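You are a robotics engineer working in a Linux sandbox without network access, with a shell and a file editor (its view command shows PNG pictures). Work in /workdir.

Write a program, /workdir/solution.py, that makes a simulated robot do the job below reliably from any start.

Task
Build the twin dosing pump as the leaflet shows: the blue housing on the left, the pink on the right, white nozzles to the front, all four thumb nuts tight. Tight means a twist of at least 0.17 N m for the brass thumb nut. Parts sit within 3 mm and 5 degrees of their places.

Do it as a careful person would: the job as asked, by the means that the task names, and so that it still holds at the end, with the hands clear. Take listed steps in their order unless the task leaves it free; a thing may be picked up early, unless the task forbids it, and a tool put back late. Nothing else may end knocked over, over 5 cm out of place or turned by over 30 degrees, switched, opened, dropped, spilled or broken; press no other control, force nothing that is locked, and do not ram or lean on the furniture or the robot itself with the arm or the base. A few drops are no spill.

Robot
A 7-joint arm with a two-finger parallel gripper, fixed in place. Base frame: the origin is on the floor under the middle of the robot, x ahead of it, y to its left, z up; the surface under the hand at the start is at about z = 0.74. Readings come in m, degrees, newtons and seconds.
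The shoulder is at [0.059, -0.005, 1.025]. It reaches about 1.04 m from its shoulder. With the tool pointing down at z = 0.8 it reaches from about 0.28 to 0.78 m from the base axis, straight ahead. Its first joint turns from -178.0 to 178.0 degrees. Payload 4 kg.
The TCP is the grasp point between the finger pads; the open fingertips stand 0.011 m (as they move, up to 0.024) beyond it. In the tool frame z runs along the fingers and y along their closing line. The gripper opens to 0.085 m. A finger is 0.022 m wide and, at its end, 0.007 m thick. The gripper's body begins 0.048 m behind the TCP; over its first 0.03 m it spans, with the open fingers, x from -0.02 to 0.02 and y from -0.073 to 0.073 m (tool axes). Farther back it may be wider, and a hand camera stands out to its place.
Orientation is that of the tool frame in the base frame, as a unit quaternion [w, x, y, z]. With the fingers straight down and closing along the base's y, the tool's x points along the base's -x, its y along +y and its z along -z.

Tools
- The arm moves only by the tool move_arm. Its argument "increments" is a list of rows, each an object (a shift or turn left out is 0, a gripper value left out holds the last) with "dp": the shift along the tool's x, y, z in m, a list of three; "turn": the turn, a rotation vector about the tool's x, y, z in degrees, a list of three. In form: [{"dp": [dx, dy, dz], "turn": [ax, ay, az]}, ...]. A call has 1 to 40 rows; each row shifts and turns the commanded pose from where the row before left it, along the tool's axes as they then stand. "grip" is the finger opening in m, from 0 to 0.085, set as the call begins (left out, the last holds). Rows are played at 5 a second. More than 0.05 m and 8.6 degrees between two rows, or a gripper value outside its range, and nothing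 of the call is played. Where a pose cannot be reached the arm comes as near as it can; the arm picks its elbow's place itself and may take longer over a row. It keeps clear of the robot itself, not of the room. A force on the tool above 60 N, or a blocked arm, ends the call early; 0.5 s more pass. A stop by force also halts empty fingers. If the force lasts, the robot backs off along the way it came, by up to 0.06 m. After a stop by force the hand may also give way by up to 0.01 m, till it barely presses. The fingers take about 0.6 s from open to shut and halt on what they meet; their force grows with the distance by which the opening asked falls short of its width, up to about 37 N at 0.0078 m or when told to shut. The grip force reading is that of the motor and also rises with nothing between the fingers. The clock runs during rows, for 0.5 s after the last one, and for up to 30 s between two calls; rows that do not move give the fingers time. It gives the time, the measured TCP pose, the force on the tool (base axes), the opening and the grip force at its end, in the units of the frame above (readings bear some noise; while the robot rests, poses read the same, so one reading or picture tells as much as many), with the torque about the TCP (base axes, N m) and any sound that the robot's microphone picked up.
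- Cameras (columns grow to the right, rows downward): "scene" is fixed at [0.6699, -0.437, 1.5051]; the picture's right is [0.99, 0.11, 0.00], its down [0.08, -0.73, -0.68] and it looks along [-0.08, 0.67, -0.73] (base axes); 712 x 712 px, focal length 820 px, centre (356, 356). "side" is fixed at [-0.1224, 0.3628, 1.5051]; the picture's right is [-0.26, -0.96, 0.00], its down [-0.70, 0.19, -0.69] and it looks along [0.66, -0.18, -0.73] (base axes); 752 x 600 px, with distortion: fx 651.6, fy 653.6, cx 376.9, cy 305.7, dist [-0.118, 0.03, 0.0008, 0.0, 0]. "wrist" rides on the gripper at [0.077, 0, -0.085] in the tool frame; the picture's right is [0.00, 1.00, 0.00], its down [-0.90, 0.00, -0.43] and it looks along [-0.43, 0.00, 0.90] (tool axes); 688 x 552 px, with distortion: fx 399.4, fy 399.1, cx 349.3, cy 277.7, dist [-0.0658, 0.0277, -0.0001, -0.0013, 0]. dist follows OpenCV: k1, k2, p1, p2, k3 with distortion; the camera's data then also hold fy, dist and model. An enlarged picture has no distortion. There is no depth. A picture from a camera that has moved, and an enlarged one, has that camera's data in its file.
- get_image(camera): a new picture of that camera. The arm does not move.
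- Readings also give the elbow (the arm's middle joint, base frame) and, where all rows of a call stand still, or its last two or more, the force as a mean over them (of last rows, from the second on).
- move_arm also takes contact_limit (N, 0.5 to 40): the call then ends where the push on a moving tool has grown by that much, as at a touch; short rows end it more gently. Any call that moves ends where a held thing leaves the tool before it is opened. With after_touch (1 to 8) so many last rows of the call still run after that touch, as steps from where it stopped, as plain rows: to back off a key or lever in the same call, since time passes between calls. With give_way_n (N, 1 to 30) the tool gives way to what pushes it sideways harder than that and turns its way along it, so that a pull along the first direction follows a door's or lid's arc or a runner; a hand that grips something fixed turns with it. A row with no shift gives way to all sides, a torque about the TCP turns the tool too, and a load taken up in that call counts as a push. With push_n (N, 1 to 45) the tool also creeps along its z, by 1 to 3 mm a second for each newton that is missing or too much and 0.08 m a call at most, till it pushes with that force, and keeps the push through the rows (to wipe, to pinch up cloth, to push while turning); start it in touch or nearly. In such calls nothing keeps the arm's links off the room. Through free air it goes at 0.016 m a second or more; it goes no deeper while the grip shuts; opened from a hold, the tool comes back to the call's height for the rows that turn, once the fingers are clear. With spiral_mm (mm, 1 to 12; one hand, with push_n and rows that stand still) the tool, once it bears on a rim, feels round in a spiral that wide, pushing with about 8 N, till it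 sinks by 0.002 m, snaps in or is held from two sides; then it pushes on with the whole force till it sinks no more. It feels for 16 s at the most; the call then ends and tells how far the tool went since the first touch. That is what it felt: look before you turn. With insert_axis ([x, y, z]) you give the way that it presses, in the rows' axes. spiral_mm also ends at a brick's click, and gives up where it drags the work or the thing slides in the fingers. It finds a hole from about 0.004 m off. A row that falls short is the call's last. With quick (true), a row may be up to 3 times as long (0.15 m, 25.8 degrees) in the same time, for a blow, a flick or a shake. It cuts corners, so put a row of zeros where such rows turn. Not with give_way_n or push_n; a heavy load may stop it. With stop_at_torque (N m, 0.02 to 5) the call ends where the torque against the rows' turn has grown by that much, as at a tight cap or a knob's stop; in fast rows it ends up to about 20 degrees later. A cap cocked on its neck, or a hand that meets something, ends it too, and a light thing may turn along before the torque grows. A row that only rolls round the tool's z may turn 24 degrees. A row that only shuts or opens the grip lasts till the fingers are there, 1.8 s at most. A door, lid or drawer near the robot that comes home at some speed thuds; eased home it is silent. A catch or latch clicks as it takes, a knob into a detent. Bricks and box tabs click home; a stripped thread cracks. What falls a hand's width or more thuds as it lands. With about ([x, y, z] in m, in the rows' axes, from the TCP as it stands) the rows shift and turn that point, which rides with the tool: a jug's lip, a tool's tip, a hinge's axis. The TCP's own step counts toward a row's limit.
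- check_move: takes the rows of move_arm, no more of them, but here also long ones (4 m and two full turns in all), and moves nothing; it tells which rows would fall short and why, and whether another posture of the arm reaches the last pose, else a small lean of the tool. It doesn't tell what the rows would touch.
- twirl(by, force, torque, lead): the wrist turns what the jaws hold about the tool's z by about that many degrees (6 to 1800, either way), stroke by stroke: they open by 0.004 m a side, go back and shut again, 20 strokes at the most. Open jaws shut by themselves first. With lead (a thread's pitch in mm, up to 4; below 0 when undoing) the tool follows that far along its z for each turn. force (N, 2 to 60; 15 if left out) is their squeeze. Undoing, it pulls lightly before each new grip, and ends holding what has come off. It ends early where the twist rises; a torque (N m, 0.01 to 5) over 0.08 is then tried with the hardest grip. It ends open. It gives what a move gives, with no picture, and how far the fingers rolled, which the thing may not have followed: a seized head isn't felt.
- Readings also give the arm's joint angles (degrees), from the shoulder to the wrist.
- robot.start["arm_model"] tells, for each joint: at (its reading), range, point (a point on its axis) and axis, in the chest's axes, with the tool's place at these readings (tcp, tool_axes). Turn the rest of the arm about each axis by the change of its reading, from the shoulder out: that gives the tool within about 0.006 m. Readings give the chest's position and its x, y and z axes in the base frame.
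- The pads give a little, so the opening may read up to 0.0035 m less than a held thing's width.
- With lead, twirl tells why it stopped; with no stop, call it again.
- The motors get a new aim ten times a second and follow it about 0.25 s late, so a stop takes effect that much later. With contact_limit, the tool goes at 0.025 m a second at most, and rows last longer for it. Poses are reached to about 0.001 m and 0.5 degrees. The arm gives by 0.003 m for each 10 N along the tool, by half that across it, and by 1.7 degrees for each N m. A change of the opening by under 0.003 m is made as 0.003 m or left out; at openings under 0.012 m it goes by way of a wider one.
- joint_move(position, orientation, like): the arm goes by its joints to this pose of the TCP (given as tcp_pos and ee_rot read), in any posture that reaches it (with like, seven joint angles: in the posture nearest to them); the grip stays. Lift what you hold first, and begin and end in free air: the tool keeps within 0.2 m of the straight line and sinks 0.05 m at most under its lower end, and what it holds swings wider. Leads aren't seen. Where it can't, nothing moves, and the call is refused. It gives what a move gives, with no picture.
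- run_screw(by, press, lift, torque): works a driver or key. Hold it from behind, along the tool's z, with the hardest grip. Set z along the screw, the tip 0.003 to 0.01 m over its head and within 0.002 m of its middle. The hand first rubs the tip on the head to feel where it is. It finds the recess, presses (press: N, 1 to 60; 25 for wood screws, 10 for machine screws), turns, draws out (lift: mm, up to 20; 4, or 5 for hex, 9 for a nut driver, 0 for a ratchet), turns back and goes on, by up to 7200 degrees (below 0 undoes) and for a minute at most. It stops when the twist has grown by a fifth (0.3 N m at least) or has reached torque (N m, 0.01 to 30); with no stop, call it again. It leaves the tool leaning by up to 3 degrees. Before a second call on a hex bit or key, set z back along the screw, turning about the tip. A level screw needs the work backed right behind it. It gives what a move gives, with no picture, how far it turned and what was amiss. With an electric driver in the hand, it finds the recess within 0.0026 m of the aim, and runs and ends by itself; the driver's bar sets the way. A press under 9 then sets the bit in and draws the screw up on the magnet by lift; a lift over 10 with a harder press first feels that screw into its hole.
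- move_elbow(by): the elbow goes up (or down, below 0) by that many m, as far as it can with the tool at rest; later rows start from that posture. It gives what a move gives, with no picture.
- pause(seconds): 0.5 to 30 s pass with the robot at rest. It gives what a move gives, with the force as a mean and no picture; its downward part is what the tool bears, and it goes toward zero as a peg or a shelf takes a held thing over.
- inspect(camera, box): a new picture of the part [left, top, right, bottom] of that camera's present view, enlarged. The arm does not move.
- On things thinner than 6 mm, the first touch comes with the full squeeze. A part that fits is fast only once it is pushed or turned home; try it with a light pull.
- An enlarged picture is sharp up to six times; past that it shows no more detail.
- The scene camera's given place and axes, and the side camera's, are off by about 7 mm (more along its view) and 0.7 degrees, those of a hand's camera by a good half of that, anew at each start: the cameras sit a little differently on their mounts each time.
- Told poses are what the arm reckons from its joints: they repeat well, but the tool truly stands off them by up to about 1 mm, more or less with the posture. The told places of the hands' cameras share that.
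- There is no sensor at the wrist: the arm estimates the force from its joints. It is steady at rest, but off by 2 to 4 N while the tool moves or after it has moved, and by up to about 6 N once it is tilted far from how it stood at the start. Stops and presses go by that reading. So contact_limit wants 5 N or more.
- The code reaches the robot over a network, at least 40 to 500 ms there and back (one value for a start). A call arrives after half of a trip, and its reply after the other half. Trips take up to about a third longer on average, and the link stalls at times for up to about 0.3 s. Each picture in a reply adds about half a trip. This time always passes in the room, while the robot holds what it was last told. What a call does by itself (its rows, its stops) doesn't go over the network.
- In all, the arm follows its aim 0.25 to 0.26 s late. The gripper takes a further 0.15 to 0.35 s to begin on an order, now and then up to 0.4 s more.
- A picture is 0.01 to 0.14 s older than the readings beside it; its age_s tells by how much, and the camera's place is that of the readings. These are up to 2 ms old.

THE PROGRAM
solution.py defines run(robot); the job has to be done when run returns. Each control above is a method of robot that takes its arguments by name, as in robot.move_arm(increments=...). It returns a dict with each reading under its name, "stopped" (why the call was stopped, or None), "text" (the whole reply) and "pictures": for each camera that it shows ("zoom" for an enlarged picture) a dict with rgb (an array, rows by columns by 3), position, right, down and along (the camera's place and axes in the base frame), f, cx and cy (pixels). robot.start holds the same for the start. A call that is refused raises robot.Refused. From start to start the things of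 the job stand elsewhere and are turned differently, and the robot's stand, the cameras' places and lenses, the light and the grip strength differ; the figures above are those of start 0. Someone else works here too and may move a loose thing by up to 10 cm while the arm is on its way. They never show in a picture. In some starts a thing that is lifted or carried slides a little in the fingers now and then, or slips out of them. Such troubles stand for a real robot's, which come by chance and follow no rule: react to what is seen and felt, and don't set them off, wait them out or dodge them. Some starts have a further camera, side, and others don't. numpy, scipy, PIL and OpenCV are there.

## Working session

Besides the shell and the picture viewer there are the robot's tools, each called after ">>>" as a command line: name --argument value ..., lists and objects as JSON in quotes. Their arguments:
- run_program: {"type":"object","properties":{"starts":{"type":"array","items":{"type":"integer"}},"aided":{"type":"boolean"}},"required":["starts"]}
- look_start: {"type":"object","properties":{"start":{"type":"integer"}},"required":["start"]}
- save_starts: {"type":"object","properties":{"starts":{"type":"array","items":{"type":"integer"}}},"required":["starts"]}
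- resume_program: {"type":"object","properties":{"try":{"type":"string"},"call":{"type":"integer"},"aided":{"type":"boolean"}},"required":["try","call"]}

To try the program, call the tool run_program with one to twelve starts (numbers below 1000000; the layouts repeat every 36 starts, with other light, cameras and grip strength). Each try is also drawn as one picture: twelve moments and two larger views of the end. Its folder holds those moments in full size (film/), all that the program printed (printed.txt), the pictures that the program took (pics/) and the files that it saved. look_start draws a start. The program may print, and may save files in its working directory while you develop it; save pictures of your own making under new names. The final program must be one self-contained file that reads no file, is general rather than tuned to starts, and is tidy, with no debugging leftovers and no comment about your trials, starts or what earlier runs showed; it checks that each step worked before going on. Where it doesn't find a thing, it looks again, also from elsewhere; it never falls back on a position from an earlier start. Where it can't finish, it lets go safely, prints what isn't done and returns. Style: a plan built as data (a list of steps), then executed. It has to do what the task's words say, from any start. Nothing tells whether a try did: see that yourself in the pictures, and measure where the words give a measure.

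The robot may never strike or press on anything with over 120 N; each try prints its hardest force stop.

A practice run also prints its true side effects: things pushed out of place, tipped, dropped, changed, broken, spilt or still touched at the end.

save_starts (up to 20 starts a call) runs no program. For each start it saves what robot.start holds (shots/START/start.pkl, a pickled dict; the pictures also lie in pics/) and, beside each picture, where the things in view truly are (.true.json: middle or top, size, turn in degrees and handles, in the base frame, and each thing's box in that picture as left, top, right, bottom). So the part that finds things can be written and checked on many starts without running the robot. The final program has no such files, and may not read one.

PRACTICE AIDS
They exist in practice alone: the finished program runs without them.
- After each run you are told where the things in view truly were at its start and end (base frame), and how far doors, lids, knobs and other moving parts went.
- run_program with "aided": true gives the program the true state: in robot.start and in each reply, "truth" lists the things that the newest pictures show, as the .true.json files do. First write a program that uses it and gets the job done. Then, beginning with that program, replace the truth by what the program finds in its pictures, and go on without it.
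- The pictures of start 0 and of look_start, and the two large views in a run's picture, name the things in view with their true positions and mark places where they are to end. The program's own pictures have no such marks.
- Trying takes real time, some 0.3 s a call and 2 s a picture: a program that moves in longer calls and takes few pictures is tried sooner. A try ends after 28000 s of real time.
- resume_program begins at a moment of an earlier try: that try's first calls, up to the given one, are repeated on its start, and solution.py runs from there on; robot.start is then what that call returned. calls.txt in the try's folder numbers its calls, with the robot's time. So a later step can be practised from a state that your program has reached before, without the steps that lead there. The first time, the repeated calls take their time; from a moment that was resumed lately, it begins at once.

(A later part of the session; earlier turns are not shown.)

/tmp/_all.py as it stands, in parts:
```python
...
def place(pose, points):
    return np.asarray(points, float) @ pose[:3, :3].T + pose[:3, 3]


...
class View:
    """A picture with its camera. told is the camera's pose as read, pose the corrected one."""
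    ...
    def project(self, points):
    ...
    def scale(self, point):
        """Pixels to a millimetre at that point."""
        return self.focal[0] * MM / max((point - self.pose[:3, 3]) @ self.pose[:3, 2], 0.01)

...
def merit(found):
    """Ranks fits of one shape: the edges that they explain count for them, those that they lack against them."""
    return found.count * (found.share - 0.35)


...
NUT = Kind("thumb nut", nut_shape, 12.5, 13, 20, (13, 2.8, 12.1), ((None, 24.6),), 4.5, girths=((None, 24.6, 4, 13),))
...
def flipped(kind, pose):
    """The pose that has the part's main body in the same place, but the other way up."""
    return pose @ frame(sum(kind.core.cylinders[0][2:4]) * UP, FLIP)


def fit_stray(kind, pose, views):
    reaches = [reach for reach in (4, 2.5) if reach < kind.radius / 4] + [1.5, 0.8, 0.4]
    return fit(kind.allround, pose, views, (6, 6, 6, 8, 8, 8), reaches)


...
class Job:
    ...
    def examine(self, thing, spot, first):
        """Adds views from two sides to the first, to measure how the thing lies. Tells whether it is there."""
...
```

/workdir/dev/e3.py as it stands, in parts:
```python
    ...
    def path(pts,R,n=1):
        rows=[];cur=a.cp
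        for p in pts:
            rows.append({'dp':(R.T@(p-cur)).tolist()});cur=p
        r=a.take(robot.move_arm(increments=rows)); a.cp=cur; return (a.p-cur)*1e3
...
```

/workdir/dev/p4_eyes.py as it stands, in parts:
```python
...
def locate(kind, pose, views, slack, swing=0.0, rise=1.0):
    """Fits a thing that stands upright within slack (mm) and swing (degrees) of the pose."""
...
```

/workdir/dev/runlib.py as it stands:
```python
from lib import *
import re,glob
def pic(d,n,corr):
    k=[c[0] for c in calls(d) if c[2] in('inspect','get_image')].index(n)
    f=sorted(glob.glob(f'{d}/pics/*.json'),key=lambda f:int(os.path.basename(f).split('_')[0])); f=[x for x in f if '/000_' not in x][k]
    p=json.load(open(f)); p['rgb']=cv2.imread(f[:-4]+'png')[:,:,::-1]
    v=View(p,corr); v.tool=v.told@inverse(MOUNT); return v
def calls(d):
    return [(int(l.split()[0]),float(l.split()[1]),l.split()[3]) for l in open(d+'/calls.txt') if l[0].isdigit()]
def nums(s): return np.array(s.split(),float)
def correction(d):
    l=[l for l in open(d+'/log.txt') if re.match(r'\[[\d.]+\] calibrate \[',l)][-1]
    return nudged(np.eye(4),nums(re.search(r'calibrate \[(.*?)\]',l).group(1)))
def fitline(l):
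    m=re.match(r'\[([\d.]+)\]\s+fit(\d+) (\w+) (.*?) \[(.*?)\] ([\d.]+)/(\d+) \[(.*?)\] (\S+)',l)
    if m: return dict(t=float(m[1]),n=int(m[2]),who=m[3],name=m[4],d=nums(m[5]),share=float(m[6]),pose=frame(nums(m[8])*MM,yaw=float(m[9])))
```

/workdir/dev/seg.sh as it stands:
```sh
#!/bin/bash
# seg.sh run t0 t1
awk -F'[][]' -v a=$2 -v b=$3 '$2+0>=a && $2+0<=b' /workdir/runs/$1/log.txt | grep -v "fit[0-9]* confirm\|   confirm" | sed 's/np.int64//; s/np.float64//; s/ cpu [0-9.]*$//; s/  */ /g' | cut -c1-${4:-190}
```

>>> run_program --starts '[1,5,9,14,22,27]'

```text
start 1: the program ran to its end; ended at 1472 s after 852 calls; force stops 0; side effects: none; picture: runs/027_start1/film.png
truly, at the start (base frame, m): pump drive middle [0.473, 0.079, 0.796], turned -178.0 degrees; rotor middle [0.465, 0.28, 0.759], turned -90.0 degrees; roller middle [0.665, 0.457, 0.752], turned -58.0 degrees; roller middle [0.405, 0.499, 0.748], turned 7.0 degrees; roller middle [0.5, 0.48, 0.752], turned 83.0 degrees; roller middle [0.406, 0.426, 0.748], turned -116.0 degrees; roller cage middle [0.55, 0.28, 0.751], turned -90.0 degrees; blue pump housing middle [0.633, 0.305, 0.775], turned -90.0 degrees; rotor middle [0.465, -0.117, 0.759], turned -89.0 degrees; roller middle [0.354, -0.216, 0.748], turned 102.0 degrees; roller middle [0.352, -0.296, 0.748], turned 151.0 degrees; roller middle [0.389, -0.289, 0.748], turned 29.0 degrees; roller middle [0.679, -0.296, 0.752], turned 60.0 degrees; roller cage middle [0.55, -0.115, 0.751], turned -89.0 degrees; pink pump housing middle [0.634, -0.138, 0.775], turned -89.0 degrees; brass thumb nut middle [0.575, 0.4, 0.75], turned -90.0 degrees
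truly, at the end (base frame, m): pump drive middle [0.473, 0.079, 0.796], turned -178.0 degrees; rotor middle [0.529, 0.081, 0.812], turned -89.0 degrees; roller middle [0.665, 0.457, 0.752], turned -58.0 degrees; roller middle [0.405, 0.499, 0.748], turned 7.0 degrees; roller middle [0.529, 0.1, 0.813], turned -71.0 degrees; roller cage middle [0.55, 0.28, 0.751], turned -90.0 degrees; blue pump housing middle [0.529, 0.086, 0.824], turned -178.0 degrees; rotor middle [0.516, -0.238, 0.759], turned -151.0 degrees; roller middle [0.512, 0.081, 0.813], turned 175.0 degrees; roller middle [0.352, -0.296, 0.748], turned 151.0 degrees; roller middle [0.53, 0.063, 0.813], turned 82.0 degrees; roller middle [0.679, -0.296, 0.752], turned 60.0 degrees; roller cage middle [0.529, 0.082, 0.828], turned 91.0 degrees; pink pump housing middle [0.634, -0.138, 0.775], turned -89.0 degrees; brass thumb nut middle [0.556, 0.111, 0.853], turned -35.0 degrees; brass thumb nut middle [0.617, 0.41, 0.75], turned 9.0 degrees

start 5: the program ran to its end; ended at 1802 s after 1003 calls; force stops 0; side effects: none; picture: runs/027_start5/film.png
truly, at the start (base frame, m): pump drive middle [0.467, -0.183, 0.796], turned -157.0 degrees; rotor middle [0.415, 0.03, 0.759], turned -90.0 degrees; roller middle [0.333, 0.199, 0.748], turned -140.0 degrees; roller middle [0.604, 0.229, 0.752], turned 41.0 degrees; roller middle [0.33, 0.123, 0.748], turned -63.0 degrees; roller middle [0.426, 0.217, 0.752], turned 86.0 degrees; roller cage middle [0.5, 0.03, 0.751], turned -90.0 degrees; blue pump housing middle [0.583, 0.055, 0.775], turned -90.0 degrees; rotor middle [0.415, -0.37, 0.759], turned -90.0 degrees; roller middle [0.511, -0.438, 0.752], turned 136.0 degrees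; roller middle [0.335, -0.422, 0.748], turned -36.0 degrees; roller middle [0.563, -0.547, 0.752], turned -101.0 degrees; roller middle [0.3, -0.475, 0.748], turned -113.0 degrees; roller cage middle [0.5, -0.37, 0.751], turned -90.0 degrees; pink pump housing middle [0.583, -0.395, 0.775], turned -90.0 degrees; brass thumb nut middle [0.525, 0.15, 0.75], turned -90.0 degrees
truly, at the end (base frame, m): pump drive middle [0.467, -0.183, 0.796], turned -157.0 degrees; rotor middle [0.429, -0.486, 0.759], turned 33.0 degrees; roller middle [0.333, 0.199, 0.748], turned -140.0 degrees; roller middle [0.604, 0.229, 0.752], turned 41.0 degrees; roller middle [0.526, -0.178, 0.813], turned -170.0 degrees; roller middle [0.511, -0.145, 0.813], turned 1.0 degrees; roller cage middle [0.465, 0.074, 0.751], turned -167.0 degrees; blue pump housing middle [0.517, -0.157, 0.824], turned -157.0 degrees; rotor middle [0.518, -0.162, 0.812], turned 24.0 degrees; roller middle [0.502, -0.169, 0.813], turned 87.0 degrees; roller middle [0.535, -0.154, 0.813], turned 92.0 degrees; roller middle [0.563, -0.547, 0.752], turned -101.0 degrees; roller middle [0.3, -0.475, 0.748], turned -113.0 degrees; roller cage middle [0.518, -0.162, 0.828], turned -66.0 degrees; pink pump housing middle [0.583, -0.395, 0.775], turned -90.0 degrees; brass thumb nut middle [0.534, -0.124, 0.853], turned 154.0 degrees

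start 9: the program ran to its end; ended at 8175 s after 3574 calls; force stops 0; side effects: pump blue roller on the floor; picture: runs/027_start9/film.png
truly, at the start (base frame, m): pump drive middle [0.439, -0.273, 0.796], turned -115.0 degrees; rotor middle [0.423, -0.068, 0.759], turned -89.0 degrees; roller middle [0.389, 0.1, 0.752], turned 106.0 degrees; roller middle [0.431, 0.113, 0.752], turned -30.0 degrees; roller middle [0.579, 0.102, 0.752], turned -56.0 degrees; roller middle [0.329, 0.061, 0.748], turned -128.0 degrees; roller cage middle [0.508, -0.067, 0.751], turned -89.0 degrees; blue pump housing middle [0.591, -0.041, 0.775], turned -89.0 degrees; rotor middle [0.415, -0.47, 0.759], turned -90.0 degrees; roller middle [0.298, -0.593, 0.748], turned -42.0 degrees; roller middle [0.34, -0.612, 0.748], turned -3.0 degrees; roller middle [0.516, -0.631, 0.752], turned -45.0 degrees; roller middle [0.422, -0.626, 0.752], turned -118.0 degrees; roller cage middle [0.5, -0.47, 0.751], turned -90.0 degrees; pink pump housing middle [0.583, -0.495, 0.775], turned -90.0 degrees; brass thumb nut middle [0.531, 0.053, 0.75], turned -89.0 degrees
truly, at the end (base frame, m): pump drive middle [0.439, -0.273, 0.796], turned -115.0 degrees; rotor middle [0.392, 0.058, 0.764], turned 127.0 degrees; roller middle [0.469, -0.206, 0.813], turned -82.0 degrees; roller middle [0.454, -0.239, 0.813], turned -118.0 degrees; roller middle [0.478, -0.23, 0.813], turned -115.0 degrees; roller middle [0.228, -0.276, 0.006], turned -163.0 degrees; roller cage middle [0.526, -0.102, 0.751], turned -171.0 degrees; blue pump housing middle [0.458, -0.22, 0.824], turned -115.0 degrees; rotor middle [0.462, -0.222, 0.812], turned -115.0 degrees; roller middle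 [0.445, -0.215, 0.813], turned 55.0 degrees; roller middle [0.34, -0.612, 0.748], turned -3.0 degrees; roller middle [0.516, -0.631, 0.752], turned -45.0 degrees; roller middle [0.422, -0.626, 0.752], turned -118.0 degrees; roller cage middle [0.461, -0.223, 0.828], turned -115.0 degrees; pink pump housing middle [0.585, -0.496, 0.775], turned -90.0 degrees; brass thumb nut middle [0.448, -0.184, 0.853], turned 96.0 degrees
skipped left rotor the arm fell short of its aim
skipped roller 1 of the left rotor no roller was found
skipped back thumb nut on the left the arm fell short of its aim

start 14: the program ran to its end; ended at 1047 s after 634 calls; force stops 0; side effects: pump blue housing on the floor; picture: runs/027_start14/film.png
truly, at the start (base frame, m): pump drive middle [0.459, -0.216, 0.796], turned -5.0 degrees; rotor middle [0.415, -0.02, 0.759], turned -90.0 degrees; roller middle [0.316, 0.068, 0.748], turned -41.0 degrees; roller middle [0.329, 0.012, 0.748], turned 9.0 degrees; roller middle [0.404, 0.159, 0.752], turned 14.0 degrees; roller middle [0.596, 0.163, 0.752], turned -175.0 degrees; roller cage middle [0.5, -0.02, 0.751], turned -90.0 degrees; blue pump housing middle [0.583, 0.005, 0.775], turned -90.0 degrees; rotor middle [0.415, -0.42, 0.759], turned -90.0 degrees; roller middle [0.303, -0.5, 0.748], turned -170.0 degrees; roller middle [0.322, -0.562, 0.748], turned 75.0 degrees; roller middle [0.35, -0.466, 0.748], turned 47.0 degrees; roller middle [0.604, -0.587, 0.752], turned -47.0 degrees; roller cage middle [0.5, -0.42, 0.751], turned -90.0 degrees; pink pump housing middle [0.583, -0.445, 0.775], turned -90.0 degrees; brass thumb nut middle [0.525, 0.1, 0.75], turned -90.0 degrees
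truly, at the end (base frame, m): pump drive middle [0.459, -0.216, 0.796], turned -5.0 degrees; rotor middle [0.403, -0.211, 0.812], turned 84.0 degrees; roller middle [0.385, -0.21, 0.813], turned -154.0 degrees; roller middle [0.421, -0.213, 0.813], turned 40.0 degrees; roller middle [0.404, 0.159, 0.752], turned 14.0 degrees; roller middle [0.596, 0.163, 0.752], turned -175.0 degrees; roller cage middle [0.498, 0.0, 0.751], turned 10.0 degrees; blue pump housing middle [0.007, -0.318, 0.031], turned 84.0 degrees; rotor middle [0.415, -0.42, 0.759], turned -90.0 degrees; roller middle [0.405, -0.193, 0.813], turned -153.0 degrees; roller middle [0.401, -0.229, 0.813], turned 137.0 degrees; roller middle [0.465, 0.132, 0.752], turned -53.0 degrees; roller middle [0.604, -0.587, 0.752], turned -47.0 degrees; roller cage middle [0.402, -0.211, 0.828], turned -96.0 degrees; pink pump housing middle [0.583, -0.445, 0.775], turned -90.0 degrees; brass thumb nut middle [0.525, 0.1, 0.75], turned -90.0 degrees
skipped blue housing no blue housing was found

start 22: the program ran to its end; ended at 939 s after 737 calls; force stops 0; side effects: none; picture: runs/027_start22/film.png
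truly, at the start (base frame, m): pump drive middle [0.59, 0.215, 0.796], turned 114.0 degrees; rotor middle [0.414, 0.315, 0.759], turned -45.0 degrees; roller middle [0.424, 0.443, 0.752], turned 34.0 degrees; roller middle [0.214, 0.38, 0.748], turned 68.0 degrees; roller middle [0.282, 0.315, 0.748], turned 54.0 degrees; roller middle [0.376, 0.586, 0.748], turned 45.0 degrees; roller cage middle [0.474, 0.375, 0.751], turned -45.0 degrees; blue pump housing middle [0.515, 0.451, 0.775], turned -45.0 degrees; rotor middle [0.703, 0.052, 0.759], turned -50.0 degrees; roller middle [0.758, -0.062, 0.752], turned 17.0 degrees; roller middle [0.863, -0.061, 0.752], turned 58.0 degrees; roller middle [0.8, -0.096, 0.752], turned 105.0 degrees; roller middle [0.709, -0.07, 0.748], turned -167.0 degrees; roller cage middle [0.768, 0.107, 0.751], turned -50.0 degrees; pink pump housing middle [0.848, 0.142, 0.775], turned -50.0 degrees; brass thumb nut middle [0.407, 0.477, 0.75], turned -45.0 degrees
truly, at the end (base frame, m): pump drive middle [0.59, 0.215, 0.796], turned 114.0 degrees; rotor middle [0.613, 0.164, 0.812], turned -69.0 degrees; roller middle [0.436, 0.413, 0.752], turned 31.0 degrees; roller middle [0.214, 0.38, 0.748], turned 68.0 degrees; roller middle [0.282, 0.315, 0.748], turned 54.0 degrees; roller middle [0.376, 0.586, 0.748], turned 45.0 degrees; roller cage middle [0.474, 0.375, 0.751], turned -45.0 degrees; blue pump housing middle [0.618, 0.166, 0.824], turned 114.0 degrees; rotor middle [0.342, 0.406, 0.759], turned 4.0 degrees; roller middle [0.619, 0.147, 0.813], turned 27.0 degrees; roller middle [0.63, 0.17, 0.813], turned 60.0 degrees; roller middle [0.596, 0.157, 0.813], turned 99.0 degrees; roller middle [0.607, 0.18, 0.813], turned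 164.0 degrees; roller cage middle [0.613, 0.164, 0.828], turned -159.0 degrees; pink pump housing middle [0.848, 0.142, 0.775], turned -50.0 degrees; brass thumb nut middle [0.576, 0.178, 0.853], turned 39.0 degrees

start 27: the program ran to its end; ended at 1239 s after 948 calls; force stops 0; side effects: none; picture: runs/027_start27/film.png
truly, at the start (base frame, m): pump drive middle [0.384, -0.234, 0.796], turned 31.0 degrees; rotor middle [0.365, -0.02, 0.759], turned -90.0 degrees; roller middle [0.301, 0.075, 0.748], turned 13.0 degrees; roller middle [0.416, 0.168, 0.752], turned 20.0 degrees; roller middle [0.543, 0.17, 0.752], turned 177.0 degrees; roller middle [0.279, 0.202, 0.748], turned -102.0 degrees; roller cage middle [0.45, -0.02, 0.751], turned -90.0 degrees; blue pump housing middle [0.533, 0.005, 0.775], turned -90.0 degrees; rotor middle [0.365, -0.42, 0.759], turned -90.0 degrees; roller middle [0.26, -0.544, 0.748], turned 176.0 degrees; roller middle [0.33, -0.578, 0.752], turned -21.0 degrees; roller middle [0.407, -0.585, 0.752], turned -11.0 degrees; roller middle [0.249, -0.491, 0.748], turned 63.0 degrees; roller cage middle [0.45, -0.42, 0.751], turned -90.0 degrees; pink pump housing middle [0.533, -0.445, 0.775], turned -90.0 degrees; brass thumb nut middle [0.462, 0.075, 0.75], turned -56.0 degrees
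truly, at the end (base frame, m): pump drive middle [0.383, -0.233, 0.796], turned 30.0 degrees; rotor middle [0.365, -0.02, 0.759], turned -90.0 degrees; roller middle [0.326, -0.246, 0.813], turned 41.0 degrees; roller middle [0.416, 0.168, 0.752], turned 20.0 degrees; roller middle [0.543, 0.17, 0.752], turned 177.0 degrees; roller middle [0.279, 0.202, 0.748], turned -102.0 degrees; roller cage middle [0.45, -0.02, 0.751], turned -90.0 degrees; blue pump housing middle [0.338, -0.265, 0.824], turned 30.0 degrees; rotor middle [0.335, -0.261, 0.812], turned 31.0 degrees; roller middle [0.252, -0.639, 0.748], turned 175.0 degrees; roller middle [0.32, -0.27, 0.813], turned 124.0 degrees; roller middle [0.345, -0.276, 0.813], turned 27.0 degrees; roller middle [0.351, -0.252, 0.813], turned 154.0 degrees; roller cage middle [0.335, -0.261, 0.828], turned 31.0 degrees; pink pump housing middle [0.53, -0.489, 0.779], turned -67.0 degrees; brass thumb nut middle [0.345, -0.222, 0.853], turned 39.0 degrees
```

```bash
cd /workdir/runs; cat > ../dev/drops.sh <<'E'
#!/bin/bash
# drops.sh RUN_startN [lines]
grep "TESTDROP\|RETRIEVED\|SKIPPED\|TROUBLE\|examine.*True\|stray_hold\|release\|RUNFAIL" /workdir/runs/$1/log.txt | grep -v "test drop" | sed 's/np.int64//; s/np.float64//; s/ cpu [0-9.]*$//; s/  */ /g; s/rel \[.*\] w/w/; s/^\(.*release [^[]*\)\[.*/\1/; s/ of the left rotor//; s/ on the left//; s/retrieve RETRIEVED.*/OK/; s/TROUBLE in //' | awk '!/examine/ || $1!=p {print} {p=$1}' | cut -c1-${3:-95} | head -${2:-60}
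E
chmod +x ../dev/drops.sh; for s in 1 5 22 27; do echo "== $s: $(grep -c TESTDROP 027_start$s/log.txt) drops, $(grep -c RETRIEVED 027_start$s/log.txt) retrieved, examines $(grep -c ' ex ' 027_start$s/log.txt)"; grep "TROUBLE" 027_start$s/log.txt | grep -v "test drop" | cut -c1-120; done; echo; ../dev/drops.sh 027_start9 22 170
```

```text
== 1: 7 drops, 9 retrieved, examines 8
[1316.8] TROUBLE in do the back thumb nut on the left is not in its seat
[1413.3] TROUBLE in do a move was stopped: stopped in row 5: the held thing left the tool; the commanded pose is now the
== 5: 7 drops, 9 retrieved, examines 21
[1180.7] TROUBLE in do a move was stopped: stopped in row 14: the held thing left the tool; the commanded pose is now th
[1745.5] TROUBLE in do a move was stopped: stopped in row 5: the held thing left the tool; the commanded pose is now the
== 22: 7 drops, 8 retrieved, examines 8
[634.2] TROUBLE in do the fingers met something beside the roller cage
[757.5] TROUBLE in do the thumb nut is not where it was
[805.4] TROUBLE in do a move was stopped: stopped in row 5: the held thing left the tool; the commanded pose is now the 
== 27: 7 drops, 10 retrieved, examines 10
[291.9] TROUBLE in do the roller is not where it was
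[382.1] TROUBLE in do the fingers met something beside the roller
[403.5] TROUBLE in do the fingers met something beside the roller
[722.6] TROUBLE in do a move was stopped: stopped in row 5: the held thing left the tool; the commanded pose is now the 
[773.0] TROUBLE in do the arm fell short of its aim
[841.3] TROUBLE in do the front thumb nut on the left is not in its seat
[1078.8] TROUBLE in do the back thumb nut on the left is not in its seat

[140.5] TESTDROP left rotor 0.61 0
[179.1] examine rotor 0.12/326/339 [ 459.05 -237.8 821.18] 152 True
[193.3] examine rotor 0.11/337/374 [ 456.1 -246.9 830.66] 149 True
[225.1] examine rotor 0.12/469/657 [ 460.99 -222.3 790.54] 2 True
[270.4] examine rotor 0.11/417/655 [ 415.45 -324.06 789.69] 2 True
[284.6] examine rotor 0.11/412/651 [ 415.05 -324.2 789.68] 2 True
[298.6] examine rotor 0.13/304/334 [ 456.54 -244.12 824.13] 147 True
[331.3] examine rotor 0.10/387/386 [ 455.91 -253.73 846.53] 140 True
[345.6] examine rotor 0.13/322/324 [ 460.75 -236.37 831.74] 151 True
[359.9] examine rotor 0.20/288/287 [ 427.89 -315.77 830.17] 157 True
[392.1] examine rotor 0.17/379/418 [ 472.73 -207.45 817.7 ] 110 True
[406.3] examine rotor 0.12/331/337 [ 473.78 -207.69 835.98] 154 True
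[420.6] examine rotor 0.18/382/395 [ 473.81 -205.73 820.59] 111 True
[451.5] examine rotor 0.08/283/302 [ 412.14 -337.4 829.46] 171 True
[465.2] examine rotor 0.15/305/345 [ 454.2 -250.55 828.8 ] 142 True
[479.6] examine rotor 0.13/331/342 [ 404.19 -345.4 824.74] 146 True
[509.4] examine rotor 0.22/313/321 [ 440.53 -163.05 834.02] 116 True
[523.3] examine rotor 0.10/173/191 [498.7 -70.12 768.98] 104 True
[554.1] examine rotor 0.14/279/320 [ 453.01 -246.64 821.94] 143 True
[568.6] examine rotor 0.21/299/300 [ 406.71 -335.08 829.49] 166 True
[600.6] examine rotor 0.19/587/590 [631.43 -49.66 770.02] 92 True
[615.2] examine rotor 0.16/380/402 [ 483.57 -161.87 765.19] 113 True
```

```bash
cd /workdir/dev; ./seg.sh 027_start1 1290 1350 150 | grep -v "set_grip\|lead\|  ex " | head -14; echo; ./seg.sh 027_start27 765 880 170 | grep -v "set_grip\|lead\|  ex \|locate_held\|look_at" | head -22; echo;  ./seg.sh 027_start27 1050 1110 150 | grep "landed\|WORKED\|twirl\|seat\|follow_part\|examine"|head; echo; grep -h "RUNFAIL" ../runs/027_start9/log.txt | grep -v "held thing" | sed 's/  */ /g' | cut -c1-230 | awk 'NR<4 || NR%5==0'
```

```text
[1292.6] fit172 locate_held thumb nut [-0.08 0.04 0.06 -0.03 -0.07 0.05] 0.61/84 [501.8 12.6 875. ] -178.1
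[1292.6] fit173 locate_held thumb nut [ 1.64 0.2 -1.29 0.05 1.74 0.29] 0.46/85 [502.1 9.3 871.6] -178.4
[1292.6] fit174 follow_drive drive [ 0.21 0.16 -0.19 -0. 0. 0.12] 0.74/227 [472.2 79.5 739.4] -177.8
[1296.0] fit175 locate_held thumb nut [ 0.3 -0.03 -0.33 0.04 0.2 0.07] 0.58/84 [500.4 52.3 858. ] -178.2
[1296.0] fit176 locate_held thumb nut [ 1.47 -0.1 -1.12 0.78 1.71 -1.24] 0.47/85 [500.5 48.5 854. ] -176.9
[1299.8] feel left 2.7 [-0.2, 0.5, 4.9] 
[1299.8] landed back thumb nut on the left Landing(yaw=(0), drop=0, cost=0.04683237896287608) 1.11 [-0.2, 0.5, 4.9]
[1308.6] twirl 150.0 2 None [20.6, 30.3, 19.6, 101.4, -11.9, 50.9, -53.4] [0.3, -0.3, -0.3]
[1316.8] fit177 check_seat thumb nut [ 1.09 1.3 0.23 -0.03 0.03 -12.2 ] 0.19/104 [501.9 53.4 847.4] 170.0
[1316.8] fit178 follow_part shape [ 0.01 -0.13 0.26 -0. 0.01 -1.66] 0.21/104 [501.9 53.2 847.6] 168.3
[1316.8] seat back thumb nut on the left [ 1.09 1.3 6.31 -0.03 0.03 -12.2 ]
[1316.8] TROUBLE in do the back thumb nut on the left is not in its seat
[1316.8] RETRY Trouble the back thumb nut on the left is not in its seat

[768.6] hold thumb nut twist 2 tilt 0 rel [ 0. 0. 28.25] w 24.6 cost 0.1
[773.0] RUNFAIL [ 0.62 -2.3 10.37 0.09 -1.43 0.08] [-50.6, 64.8, 8.1, 43.3, -9.0, 71.7, 6.9] 2.410758210188021 [ 0. 71.29] chest axes: [[1.0, 0.0, 0.0004], [0.0, 1.0, -0.
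[773.0] TROUBLE in do the arm fell short of its aim
[773.0] RETRY Trouble the arm fell short of its aim
[776.3] hold thumb nut twist -28 tilt 0 rel [ 0. 0. 28.25] w 24.6 cost 0.3
[778.5] hold thumb nut twist -28 tilt 0 rel [ 0. 0. 28.25] w 24.6 cost 0.3
[784.7] feel left 0.4 [-1.6, 1.0, 1.3] 
[788.2] TESTDROP front thumb nut on the left 0.8 85
[796.0] SOUND None thud
[796.0] TROUBLE in do test drop
[796.0] RETRY Trouble test drop
[797.9] DROP thumb nut [ 342.14 -363.28 928.45]
[803.7] search found
[803.7] retrieve RETRIEVED front thumb nut on the left 
[803.7] hold thumb nut twist -7 tilt 0 rel [ 0. 0. 28.25] w 24.6 cost 0.1
[807.2] hold thumb nut twist -7 tilt 0 rel [ 0. 0. 28.25] w 24.6 cost 0.1
[813.6] feel left 0.6 [-0.6, 1.3, -1.0] 
[821.6] fit201 follow_drive drive [-0.12 -0.13 0.08 0. 0. -0. ] 0.71/48 [ 384.9 -233.5 740. ] 31.1
[826.5] feel left 0.3 [-0.6, -1.0, 1.0] 
[826.5] landed front thumb nut on the left Landing(yaw=(75), drop=0, cost=(0.04857506604277205)) -1.29 [-0.6, -1.0, 1.0]
[834.9] twirl 150.0 2 None [-29.3, 26.6, 27.3, 109.7, -16.4, 47.9, -38.3] [0.5, 1.6, -1.2]
[841.3] fit204 check_seat thumb nut [-0.13 -0.37 -0.09 -0.01 -0. -3.85] 0.34/104 [ 327.2 -301.9 847.7] 27.3

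[1063.5] landed back thumb nut on the left Landing(yaw=(90), drop=0, cost=0.07015162742401913) -1.38 [1.4, 1.5, 0.0]
[1071.9] twirl 150.0 2 None [-9.8, 23.3, 37.4, 117.6, -19.7, 45.5, -45.6] [1.2, 1.5, -0.8]
[1078.8] fit232 check_seat thumb nut [-0.08 -0.24 -0.05 -0.01 -0. 3.26] 0.35/104 [ 346. -222.3 847.5] 33.8
[1078.8] fit233 follow_part shape [ 0.01 0.04 -0.08 -0. -0. 0.11] 0.35/104 [ 346. -222.3 847.4] 34.0
[1078.8] seat back thumb nut on the left [-0.08 -0.24 6.03 -0.01 -0. 3.26]
[1078.8] TROUBLE in do the back thumb nut on the left is not in its seat
[1078.8] RETRY Trouble the back thumb nut on the left is not in its seat
[1107.6] examine thumb nut 0.71/643/643 [ 346.01 -222. 859.61] 179 True

[1020.9] RUNFAIL [ 8.54 -6.09 -1.25 0.54 0.96 1.19] [-139.1, 58.7, -27.3, 41.4, 14.5, 85.8, -76.6] -72.10119866183373 [ 9.27 85.89] chest axes: [[1.0, 0.0, -0.0003], [0.0, 1.0, 0.0002], [0.0003, -0.0002, 1.0]]
[1030.7] RUNFAIL [-2.03 -8.75 8.24 -0.6 -0.91 -1.07] [-74.7, 29.5, -73.0, 107.0, 36.7, 59.5, -35.7] 0.0 [ 0. 49.72] chest axes: [[1.0, 0.0, 0.0], [0.0, 1.0, 0.0], [0.0, 0.0, 1.0]]
[2272.4] RUNFAIL [10.74 -8.54 5.57 0.47 3.87 0.37] [-144.4, 62.6, -52.5, 42.0, 38.5, 88.3, -87.4] -72.12561668988315 [ 9.26 87.15] chest axes: [[1.0, 0.0, -0.0006], [0.0, 1.0, 0.0], [0.0006, 0.0, 1.0]]
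[3103.3] RUNFAIL [ 14.63 -11.28 7.52 0.31 5.41 0.92] [-129.3, 54.0, 1.5, 44.8, -6.4, 81.4, -68.7] -72.13548249904147 [ 9.26 87.69] chest axes: [[1.0, 0.0, -0.0009], [0.0, 1.0, 0.0], [0.0009, 0.0, 1.0]]
[7547.1] RUNFAIL [-15.8 -21.19 42.76 -1.23 -3. -3.23] [-23.8, 13.3, 10.7, 100.8, -3.9, 55.0, 4.0] 0.0 [ 0. 51.83] chest axes: [[1.0, 0.0, 0.0], [0.0, 1.0, 0.0], [0.0, 0.0, 1.0]]
```

```bash
cd /workdir/dev; grep "thumb nut" ../runs/027_start27/log.txt | grep "fit" | awk -F'[][]' '($2>797 && $2<842) || ($2>1030 && $2<1079)' | sed 's/  */ /g' | cut -c1-120; grep "thumb nut" ../runs/027_start1/log.txt | grep "fit" | awk -F'[][]' '($2>1255 && $2<1293)' | sed 's/  */ /g' | cut -c1-120;  ./seg.sh 027_start27 841 960 130 | grep "examine.*True\|RETR\|stray_hold\|release\|DONE\|TESTDROP" | head; echo; ./seg.sh 027_start27 1107 1240 130 | grep "examine.*True\|RETR\|stray_hold\|release\|DONE\|TESTDROP" | head
```

```text
[803.7] fit194 confirm thumb nut [ 0.09 0.03 -0.85 -0.01 0.01 -0.67] 0.75/104 [ 387. -335.9 739.7] 6.9
[807.2] fit195 look_at thumb nut [ 0.8 -0.35 -0.47 -0.12 -0.07 -0.03] 0.71/104 [ 387.8 -336.2 739.4] 6.8
[810.8] fit196 look_at thumb nut [ 0.36 -0.17 -1.09 -0.25 -0.19 0.12] 0.69/104 [ 388.1 -336.4 738.8] 6.9
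[817.1] fit197 locate_held thumb nut [-0.2 0.48 1.47 0.03 0.59 0.21] 0.52/89 [ 388.3 -336.5 768.2] 6.7
[817.1] fit198 locate_held thumb nut [-0.52 0.54 0.51 -0.07 0.32 0.05] 0.58/88 [ 388.1 -336.3 767.8] 6.9
[821.6] fit199 locate_held thumb nut [-0.43 0.04 0.53 -0.12 -0.3 -0.03] 0.61/88 [ 300.2 -330.2 874.6] 105.9
[821.6] fit200 locate_held thumb nut [ 0.81 0.05 -1.31 -0.13 -0.46 -0.04] 0.61/88 [ 300.1 -330.3 874.4] 105.9
[823.6] fit202 locate_held thumb nut [-0.13 0.03 0.13 -0.13 -0.16 -0.11] 0.62/88 [ 327.2 -301.3 857.3] 106.4
[823.6] fit203 locate_held thumb nut [ 1.69 0.03 -1.58 -0.13 2.62 -0.12] 0.61/88 [ 327.1 -301.4 857.1] 106.4
[841.3] fit204 check_seat thumb nut [-0.13 -0.37 -0.09 -0.01 -0. -3.85] 0.34/104 [ 327.2 -301.9 847.7] 27.3
[1039.4] fit222 confirm thumb nut [-0.65 -0.34 -2.78 -0. -0.02 0.23] 0.71/104 [ 378.5 -130. 740.2] 16.6
[1043.9] fit223 look_at thumb nut [-0.68 -1.61 -0.62 -0.16 -0.11 0.01] 0.71/104 [ 377.8 -131.6 739.3] 16.6
[1047.6] fit224 look_at thumb nut [ 0.3 -0.5 -0.92 -0.19 -0.14 -0.13] 0.57/104 [ 378.1 -132.1 739. ] 16.5
[1053.9] fit225 locate_held thumb nut [-1.53 -1.06 2.14 0.1 0.31 -0.48] 0.62/86 [ 377.6 -130.5 766.5] 16.9
[1053.9] fit226 locate_held thumb nut [ 0.88 -0.85 -0.78 0.02 2.33 0.21] 0.34/87 [ 375.9 -128.1 762.9] 16.5
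[1058.7] fit227 locate_held thumb nut [ 0.01 -0.03 -0.03 0.13 0.03 0.07] 0.59/86 [ 318.2 -250.8 874.2] 120.4
[1058.7] fit228 locate_held thumb nut [ 1.52 0.22 -1.22 -0.08 1.59 0.66] 0.47/87 [ 315.9 -253.4 870. ] 120.1
[1060.6] fit230 locate_held thumb nut [-0.09 0.03 0.08 -0.07 -0.08 -0.04] 0.58/86 [ 345.6 -221.6 858. ] 120.5
[1060.6] fit231 locate_held thumb nut [ 1.09 0.78 -0.54 -1.84 1.81 2.85] 0.49/86 [ 344.4 -223.9 855.2] 117.8
[1078.8] fit232 check_seat thumb nut [-0.08 -0.24 -0.05 -0.01 -0. 3.26] 0.35/104 [ 346. -222.3 847.5] 33.8
[1262.9] fit166 confirm thumb nut [-0.45 -0.27 -2.61 -0. -0.01 0.16] 0.71/104 [487.2 -43.4 739.4] 11.7
[1262.9] fit167 confirm thumb nut [ 0.63 1.21 -1.91 -0.02 -0.01 0.78] 0.25/104 [550.5 173.7 736.8] 0.9
[1271.0] fit168 look_at thumb nut [-0.57 -1.94 -0.7 -0.19 -0.05 0.01] 0.73/104 [486.6 -45.3 738.9] 11.7
[1277.4] fit169 look_at thumb nut [ 0.03 -0.7 -1.25 -0.34 -0.09 -0.34] 0.67/104 [486.6 -46. 738.3] 11.4
[1285.7] fit170 locate_held thumb nut [-1.32 -0.23 2.12 -0.19 0.24 0.08] 0.58/84 [486.2 -44.7 765.8] 11.3
[1285.7] fit171 locate_held thumb nut [ 0.76 -0.11 -0.47 -0.02 2.69 0.22] 0.41/85 [485.5 -42.2 763.2] 11.1
[1292.6] fit172 locate_held thumb nut [-0.08 0.04 0.06 -0.03 -0.07 0.05] 0.61/84 [501.8 12.6 875. ] -178.1
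[1292.6] fit173 locate_held thumb nut [ 1.64 0.2 -1.29 0.05 1.74 0.29] 0.46/85 [502.1 9.3 871.6] -178.4
[841.3] RETRY Trouble the front thumb nut on the left is not in its seat
[869.7] examine thumb nut 0.83/639/639 [ 327.44 -301.38 859.54] 180 True
[869.7] stray_hold thumb nut twist -5 tilt -36 rel [ 0.09 0. 16.06] w 24.6 cost 44.9
[894.6] release 84 85 -1.3 [-95.5, 72.6, -24.3, 73.9, -33.7, 67.2, 134.5]
[940.2] examine thumb nut 0.80/585/585 [ 376.35 -433.52 756.71] 90 True
[940.2] stray_hold thumb nut twist 82 tilt -30 rel [-9.68 0. 26.38] w 24.6 cost 8.6

[1107.6] examine thumb nut 0.71/643/643 [ 346.01 -222. 859.61] 179 True
[1107.6] stray_hold thumb nut twist -9 tilt -36 rel [ 0.14 0. 16.02] w 24.6 cost 45.2
[1131.6] release 85 85 -1.5 [-88.8, 70.3, -11.0, 73.9, -45.5, 73.0, 141.5]
[1165.1] examine thumb nut 0.82/572/572 [ 376.94 -433.12 756.29] 90 True
[1165.1] stray_hold thumb nut twist 81 tilt -30 rel [-9.71 0. 26.33] w 24.6 cost 8.5
[1185.6] release 0 100 -1.1 [-84.1, 76.8, -11.8, 54.8, -35.7, 88.5, 136.9]
[1196.5] retrieve RETRIEVED back thumb nut on the left 
[1234.6] do back thumb nut on the left DONE joints [-12.4, 17.9, 33.4, 114.7, -13.2, 50.7, -21.4] [ 0.46 49.29]
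```

```bash
cd /workdir/dev; cat > t_flip.py <<'E'
from runlib import *
def go(d,tmin=0,tmax=1e9):
    d='/workdir/runs/'+d; corr=correction(d); C=[c for c in calls(d) if c[2] in('inspect','get_image')]
    files=[x for x in sorted(glob.glob(f'{d}/pics/*.json'),key=lambda f:int(os.path.basename(f).split('_')[0])) if '/000_' not in x]
    out=[]
    for l in open(d+'/log.txt'):
        f=fitline(l)
        if not(f and f['name']=='thumb nut' and f['who'] in('confirm','look_at') and f['share']>0.55 and tmin<f['t']<tmax): continue
        best=None
        for c,fn in zip(C,files):
            if c[2]=='inspect' and f['t']-.1<c[1]<f['t']+12:
                p=json.load(open(fn)); p['rgb']=np.zeros((552,688,3),np.uint8); v=View(p,corr)
                e=np.linalg.norm(v.project(place(f['pose'],NUT.middle))-v.size/2)/v.scale(f['pose'][:3,3])
                if e<12: best=fn; break
        if not best: continue
        p=json.load(open(best)); p['rgb']=cv2.imread(best[:-4]+'png')[:,:,::-1]; v=View(p,corr)
        pose=locate(NUT,f['pose'],[v],1.5,3,1).pose
        a,b=(fit_stray(NUT,q,[v]) for q in (pose,flipped(NUT,pose)))
        out.append((f['who'][0],f['share'],round(merit(a)),round(merit(b))))
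    return out
print(go('027_start27',797,815),go('027_start27',1030,1050),go('027_start1',1255,1280))
R=sum((go(f'026_start{n}') for n in (25,29,30,32,34,35,39,41,43,47)),[])
print(len(R),sorted(R,key=lambda r:r[2]-r[3])[:8])
E
python3 t_flip.py
```

```text
[('c', 0.75, 43, 46), ('l', 0.71, 62, 100), ('l', 0.69, 70, 117)] [('c', 0.71, 63, 96), ('l', 0.71, 69, 109), ('l', 0.57, 68, 109)] [('c', 0.71, 59, 93), ('l', 0.73, 75, 114), ('l', 0.67, 68, 102)]
164 [('c', 1.0, 88, 87), ('l', 1.0, 64, 62), ('l', 1.0, 60, 57), ('l', 1.0, 57, 53), ('l', 0.99, 65, 60), ('l', 1.0, 68, 63), ('l', 1.0, 63, 57), ('l', 1.0, 70, 64)]
```

```bash
cd /workdir/dev; grep "TESTDROP\|RETRIEVED\|SKIPPED\|TROUBLE\|DROP\|UNWOUND\|DONE" ../runs/027_start9/log.txt | grep -v "test drop" | sed 's/joints.*//; s/  */ /g; s/cpu.*//' | cut -c1-110 | awk -F'[][]' '$2>5000' | head -40; ./seg.sh 027_start9 7535 7550 220 | grep -v "lead\|examine" | tail -5
```

```text
[5121.7] TROUBLE in retrieve the fingers met something beside the thumb nut
[5371.4] TROUBLE in retrieve the fingers did not close on the thumb nut
[5878.9] retrieve RETRIEVED front thumb nut on the left 
[5926.1] do front thumb nut on the left DONE 
[5948.4] TESTDROP back thumb nut on the left 0.55 85
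[5960.6] DROP thumb nut [ 481.45 -423.95 928.59]
[6276.8] TROUBLE in retrieve the fingers did not close on the thumb nut
[6890.5] TROUBLE in search the arm fell short of its aim
[6900.2] TROUBLE in search the arm fell short of its aim
[7537.5] TROUBLE in search the arm fell short of its aim
[7547.1] TROUBLE in search the arm fell short of its aim
[8110.3] TROUBLE in search the arm fell short of its aim
[8120.1] TROUBLE in search the arm fell short of its aim
[8122.6] SKIPPED back thumb nut on the left the arm fell short of its aim
[8168.7] do back thumb nut on the left DONE 
[7537.5] TROUBLE in search the arm fell short of its aim
[7537.5] RETRY Trouble the arm fell short of its aim
[7547.1] RUNFAIL [-15.8 -21.19 42.76 -1.23 -3. -3.23] [-23.8, 13.3, 10.7, 100.8, -3.9, 55.0, 4.0] 0.0 [ 0. 51.83] chest axes: [[1.0, 0.0, 0.0], [0.0, 1.0, 0.0], [0.0, 0.0, 1.0]]
[7547.1] TROUBLE in search the arm fell short of its aim
[7547.1] RETRY Trouble the arm fell short of its aim
```

View /workdir/runs/027_start9/film.png

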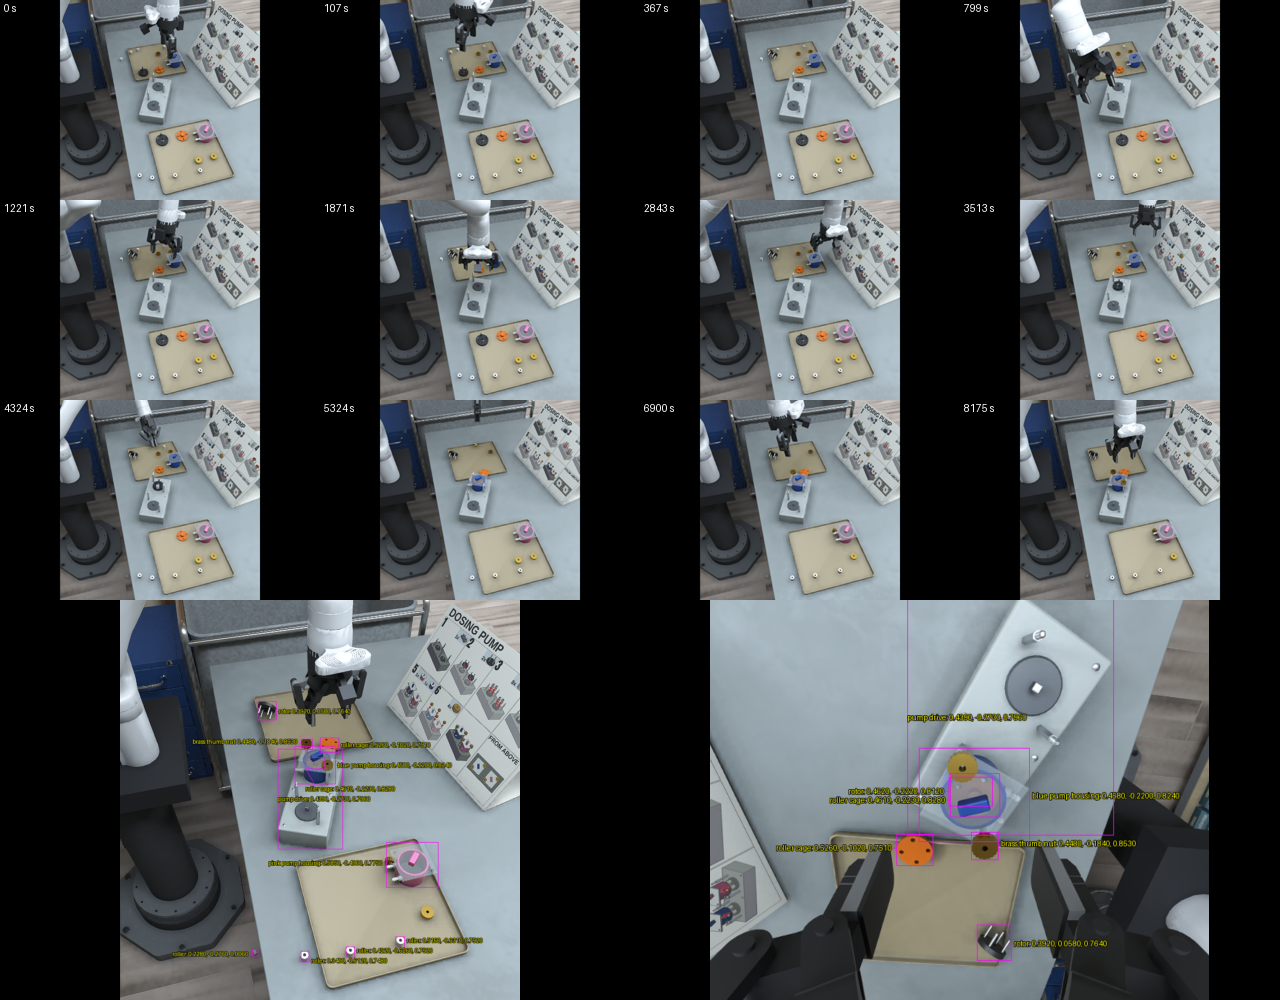

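```bash
cd /workdir/dev && wc -l p*.py && cat build.py && cat p4b_strays.py
```

```text
  443 p1_vision.py
  194 p2_parts.py
  271 p3_hand.py
  190 p4_eyes.py
   83 p4b_strays.py
  289 p5_bench.py
  496 p6_job.py
 1966 total
import sys,re
parts=['p1_vision.py','p2_parts.py','p3_hand.py','p4_eyes.py','p4b_strays.py','p5_bench.py','p6_job.py']+[a+'.py' for a in sys.argv[1:]]
s=''.join(open('/workdir/dev/'+p).read() for p in parts)
if 'debug' not in sys.argv: s=re.sub(r'(?m)^ *note\(.*\n','',s)
open('/workdir/solution.py','w').write(s)


# ---------------------------------------------------------------- parts that lie anyhow

TILE = 100.0
ATTITUDES = [turn([0, 0, 137.5 * i]) @ turn([0, np.degrees(np.arccos(1 - 2 * i / 199)), 0]) for i in range(200)]
Guess = namedtuple("Guess", "score pose spot")


def stray_guesses(view, kind, spot, half):
    """For each attitude, where the part fits best if it lies on the spot's level, within half (mm) of it."""
    eye, pixel, guesses = view.pose[:3, 3], MM / view.scale(spot), []
    step = max(kind.rings[-1] * MM / 9, pixel)
    border = int(1.5 * kind.extent / step)
    layout = Layout([view.blurred(0.35 * step / pixel)], spot, half * MM + border * step, spot[2], step)

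    def cast(points):
        """Where the points appear on that level, as complex numbers about the spot."""
        return (eye - spot + (points - eye) * (spot[2] - eye[2]) / (points[:, 2:] - eye[2])) @ [1, 1j, 0]

    for axes in ATTITUDES:
        pose = frame(-axes @ kind.middle, axes)
        nearer = -kind.shape.lowest(pose) / (eye[2] - spot[2])
        pose[:3, 3] += spot + nearer * (eye - spot)
        local_eye = place(inverse(pose), eye)
        rows = kind.core.samples(local_eye)
        rows = rows[~kind.core.hides(rows[:, :3], local_eye, -0.15 * MM)]
        points = cast(place(pose, rows[:, :3]))
        along = cast(place(pose, rows[:, :3] + 0.1 * MM * rows[:, 3:6])) - points
        points, along = (values[np.abs(along) > 0.02 * MM] for values in (points, along))
        normals = 1j * along / np.abs(along)
        # Each direction of edge gets the same say, or any straight line would pass for a disc seen edge on.
        alike = np.exp(3 * np.outer(normals ** 2, normals.conj() ** 2).real).sum(1)
        _, score, _, index = cv2.minMaxLoc(layout.response(points, normals, 1 / alike)[border:-border, border:-border])
        there = np.append(layout.corner + (np.array(index) + border) * step, spot[2])
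        pose[:3, 3] += (there - spot) * (1 - nearer)
        guesses.append(Guess(score, pose, np.append(place(pose, kind.middle)[:2], spot[2])))
    return sorted(guesses, key=lambda guess: -guess.score)


def detect_strays(view, kind, spots):
    """Where the view may show the part lying, on the tiles round those spots; the likeliest first."""
    guesses = [guess for spot in spots for guess in stray_guesses(view, kind, spot, 0.56 * TILE)]
    inside, distinct = 0.9 * (kind.core.skin() - kind.middle) + kind.middle, []
    for guess in sorted(guesses, key=lambda guess: -guess.score):
        if guess.score > 0.35 and all(np.linalg.norm(guess.spot - other.spot) > 0.018 for other in distinct):
            distinct.append(guess)
    return [guess for guess in distinct if view.shows(place(guess.pose, kind.middle[None]))
            and np.mean(has_tint(kind, view.colours(place(guess.pose, inside)))) > 0.15]


def flipped(kind, pose):
    """The pose that has the part's main body in the same place, but the other way up."""
    return pose @ frame(sum(kind.core.cylinders[0][2:4]) * UP, FLIP)


def fit_stray(kind, pose, views):
    reaches = [reach for reach in (4, 2.5) if reach < kind.radius / 4] + [1.5, 0.8, 0.4]
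    return fit(kind.allround, pose, views, (6, 6, 6, 8, 8, 8), reaches)


def stray_fits(view, kind, spot):
    """The ways in which a part that lies at the spot explains an enlarged view, the best first."""
    poses, grain = [], kind.rings[-1] / 12
    for guess in stray_guesses(view, kind, spot, 6 + kind.radius / 2):
        if len(poses) < 8 and all(guess.pose[:3, 2] @ pose[:3, 2] < np.cos(np.radians(20)) for pose in poses):
            poses += [guess.pose, flipped(kind, guess.pose)]
    angles, near = np.arange(0, min(kind.period, 180) or 1, 5), lattice(*[(-grain, 0, grain)] * 2, [0])
    poses = [fit(kind.core, pose, [view], (6, 6, 6, 8, 8, 8), (3 * grain, 1.5 * grain)).pose for pose in poses]
    fits = [fit_stray(kind, seek(kind.allround, spun(pose, angles), [view], near, grain), [view]) for pose in poses]
    return sorted(fits, key=merit, reverse=True)


def triangulate(kind, spot, views):
    """Fits to all the views, the best first. Each view offers some, and the others settle how far away they are."""
    fits = []
    for view in views:
        for found in stray_fits(view, kind, spot)[:3]:
            ray = found.pose[:3, 3] - view.pose[:3, 3]
            shifts = np.outer(spaced(-25, 25, 1) * MM, ray / np.linalg.norm(ray))
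            fits.append(fit_stray(kind, seek(kind.allround, [found.pose], views, shifts, 1), views))
    fits.append(fit_stray(kind, flipped(kind, max(fits, key=merit).pose), views))
    return sorted(fits, key=merit, reverse=True)
```

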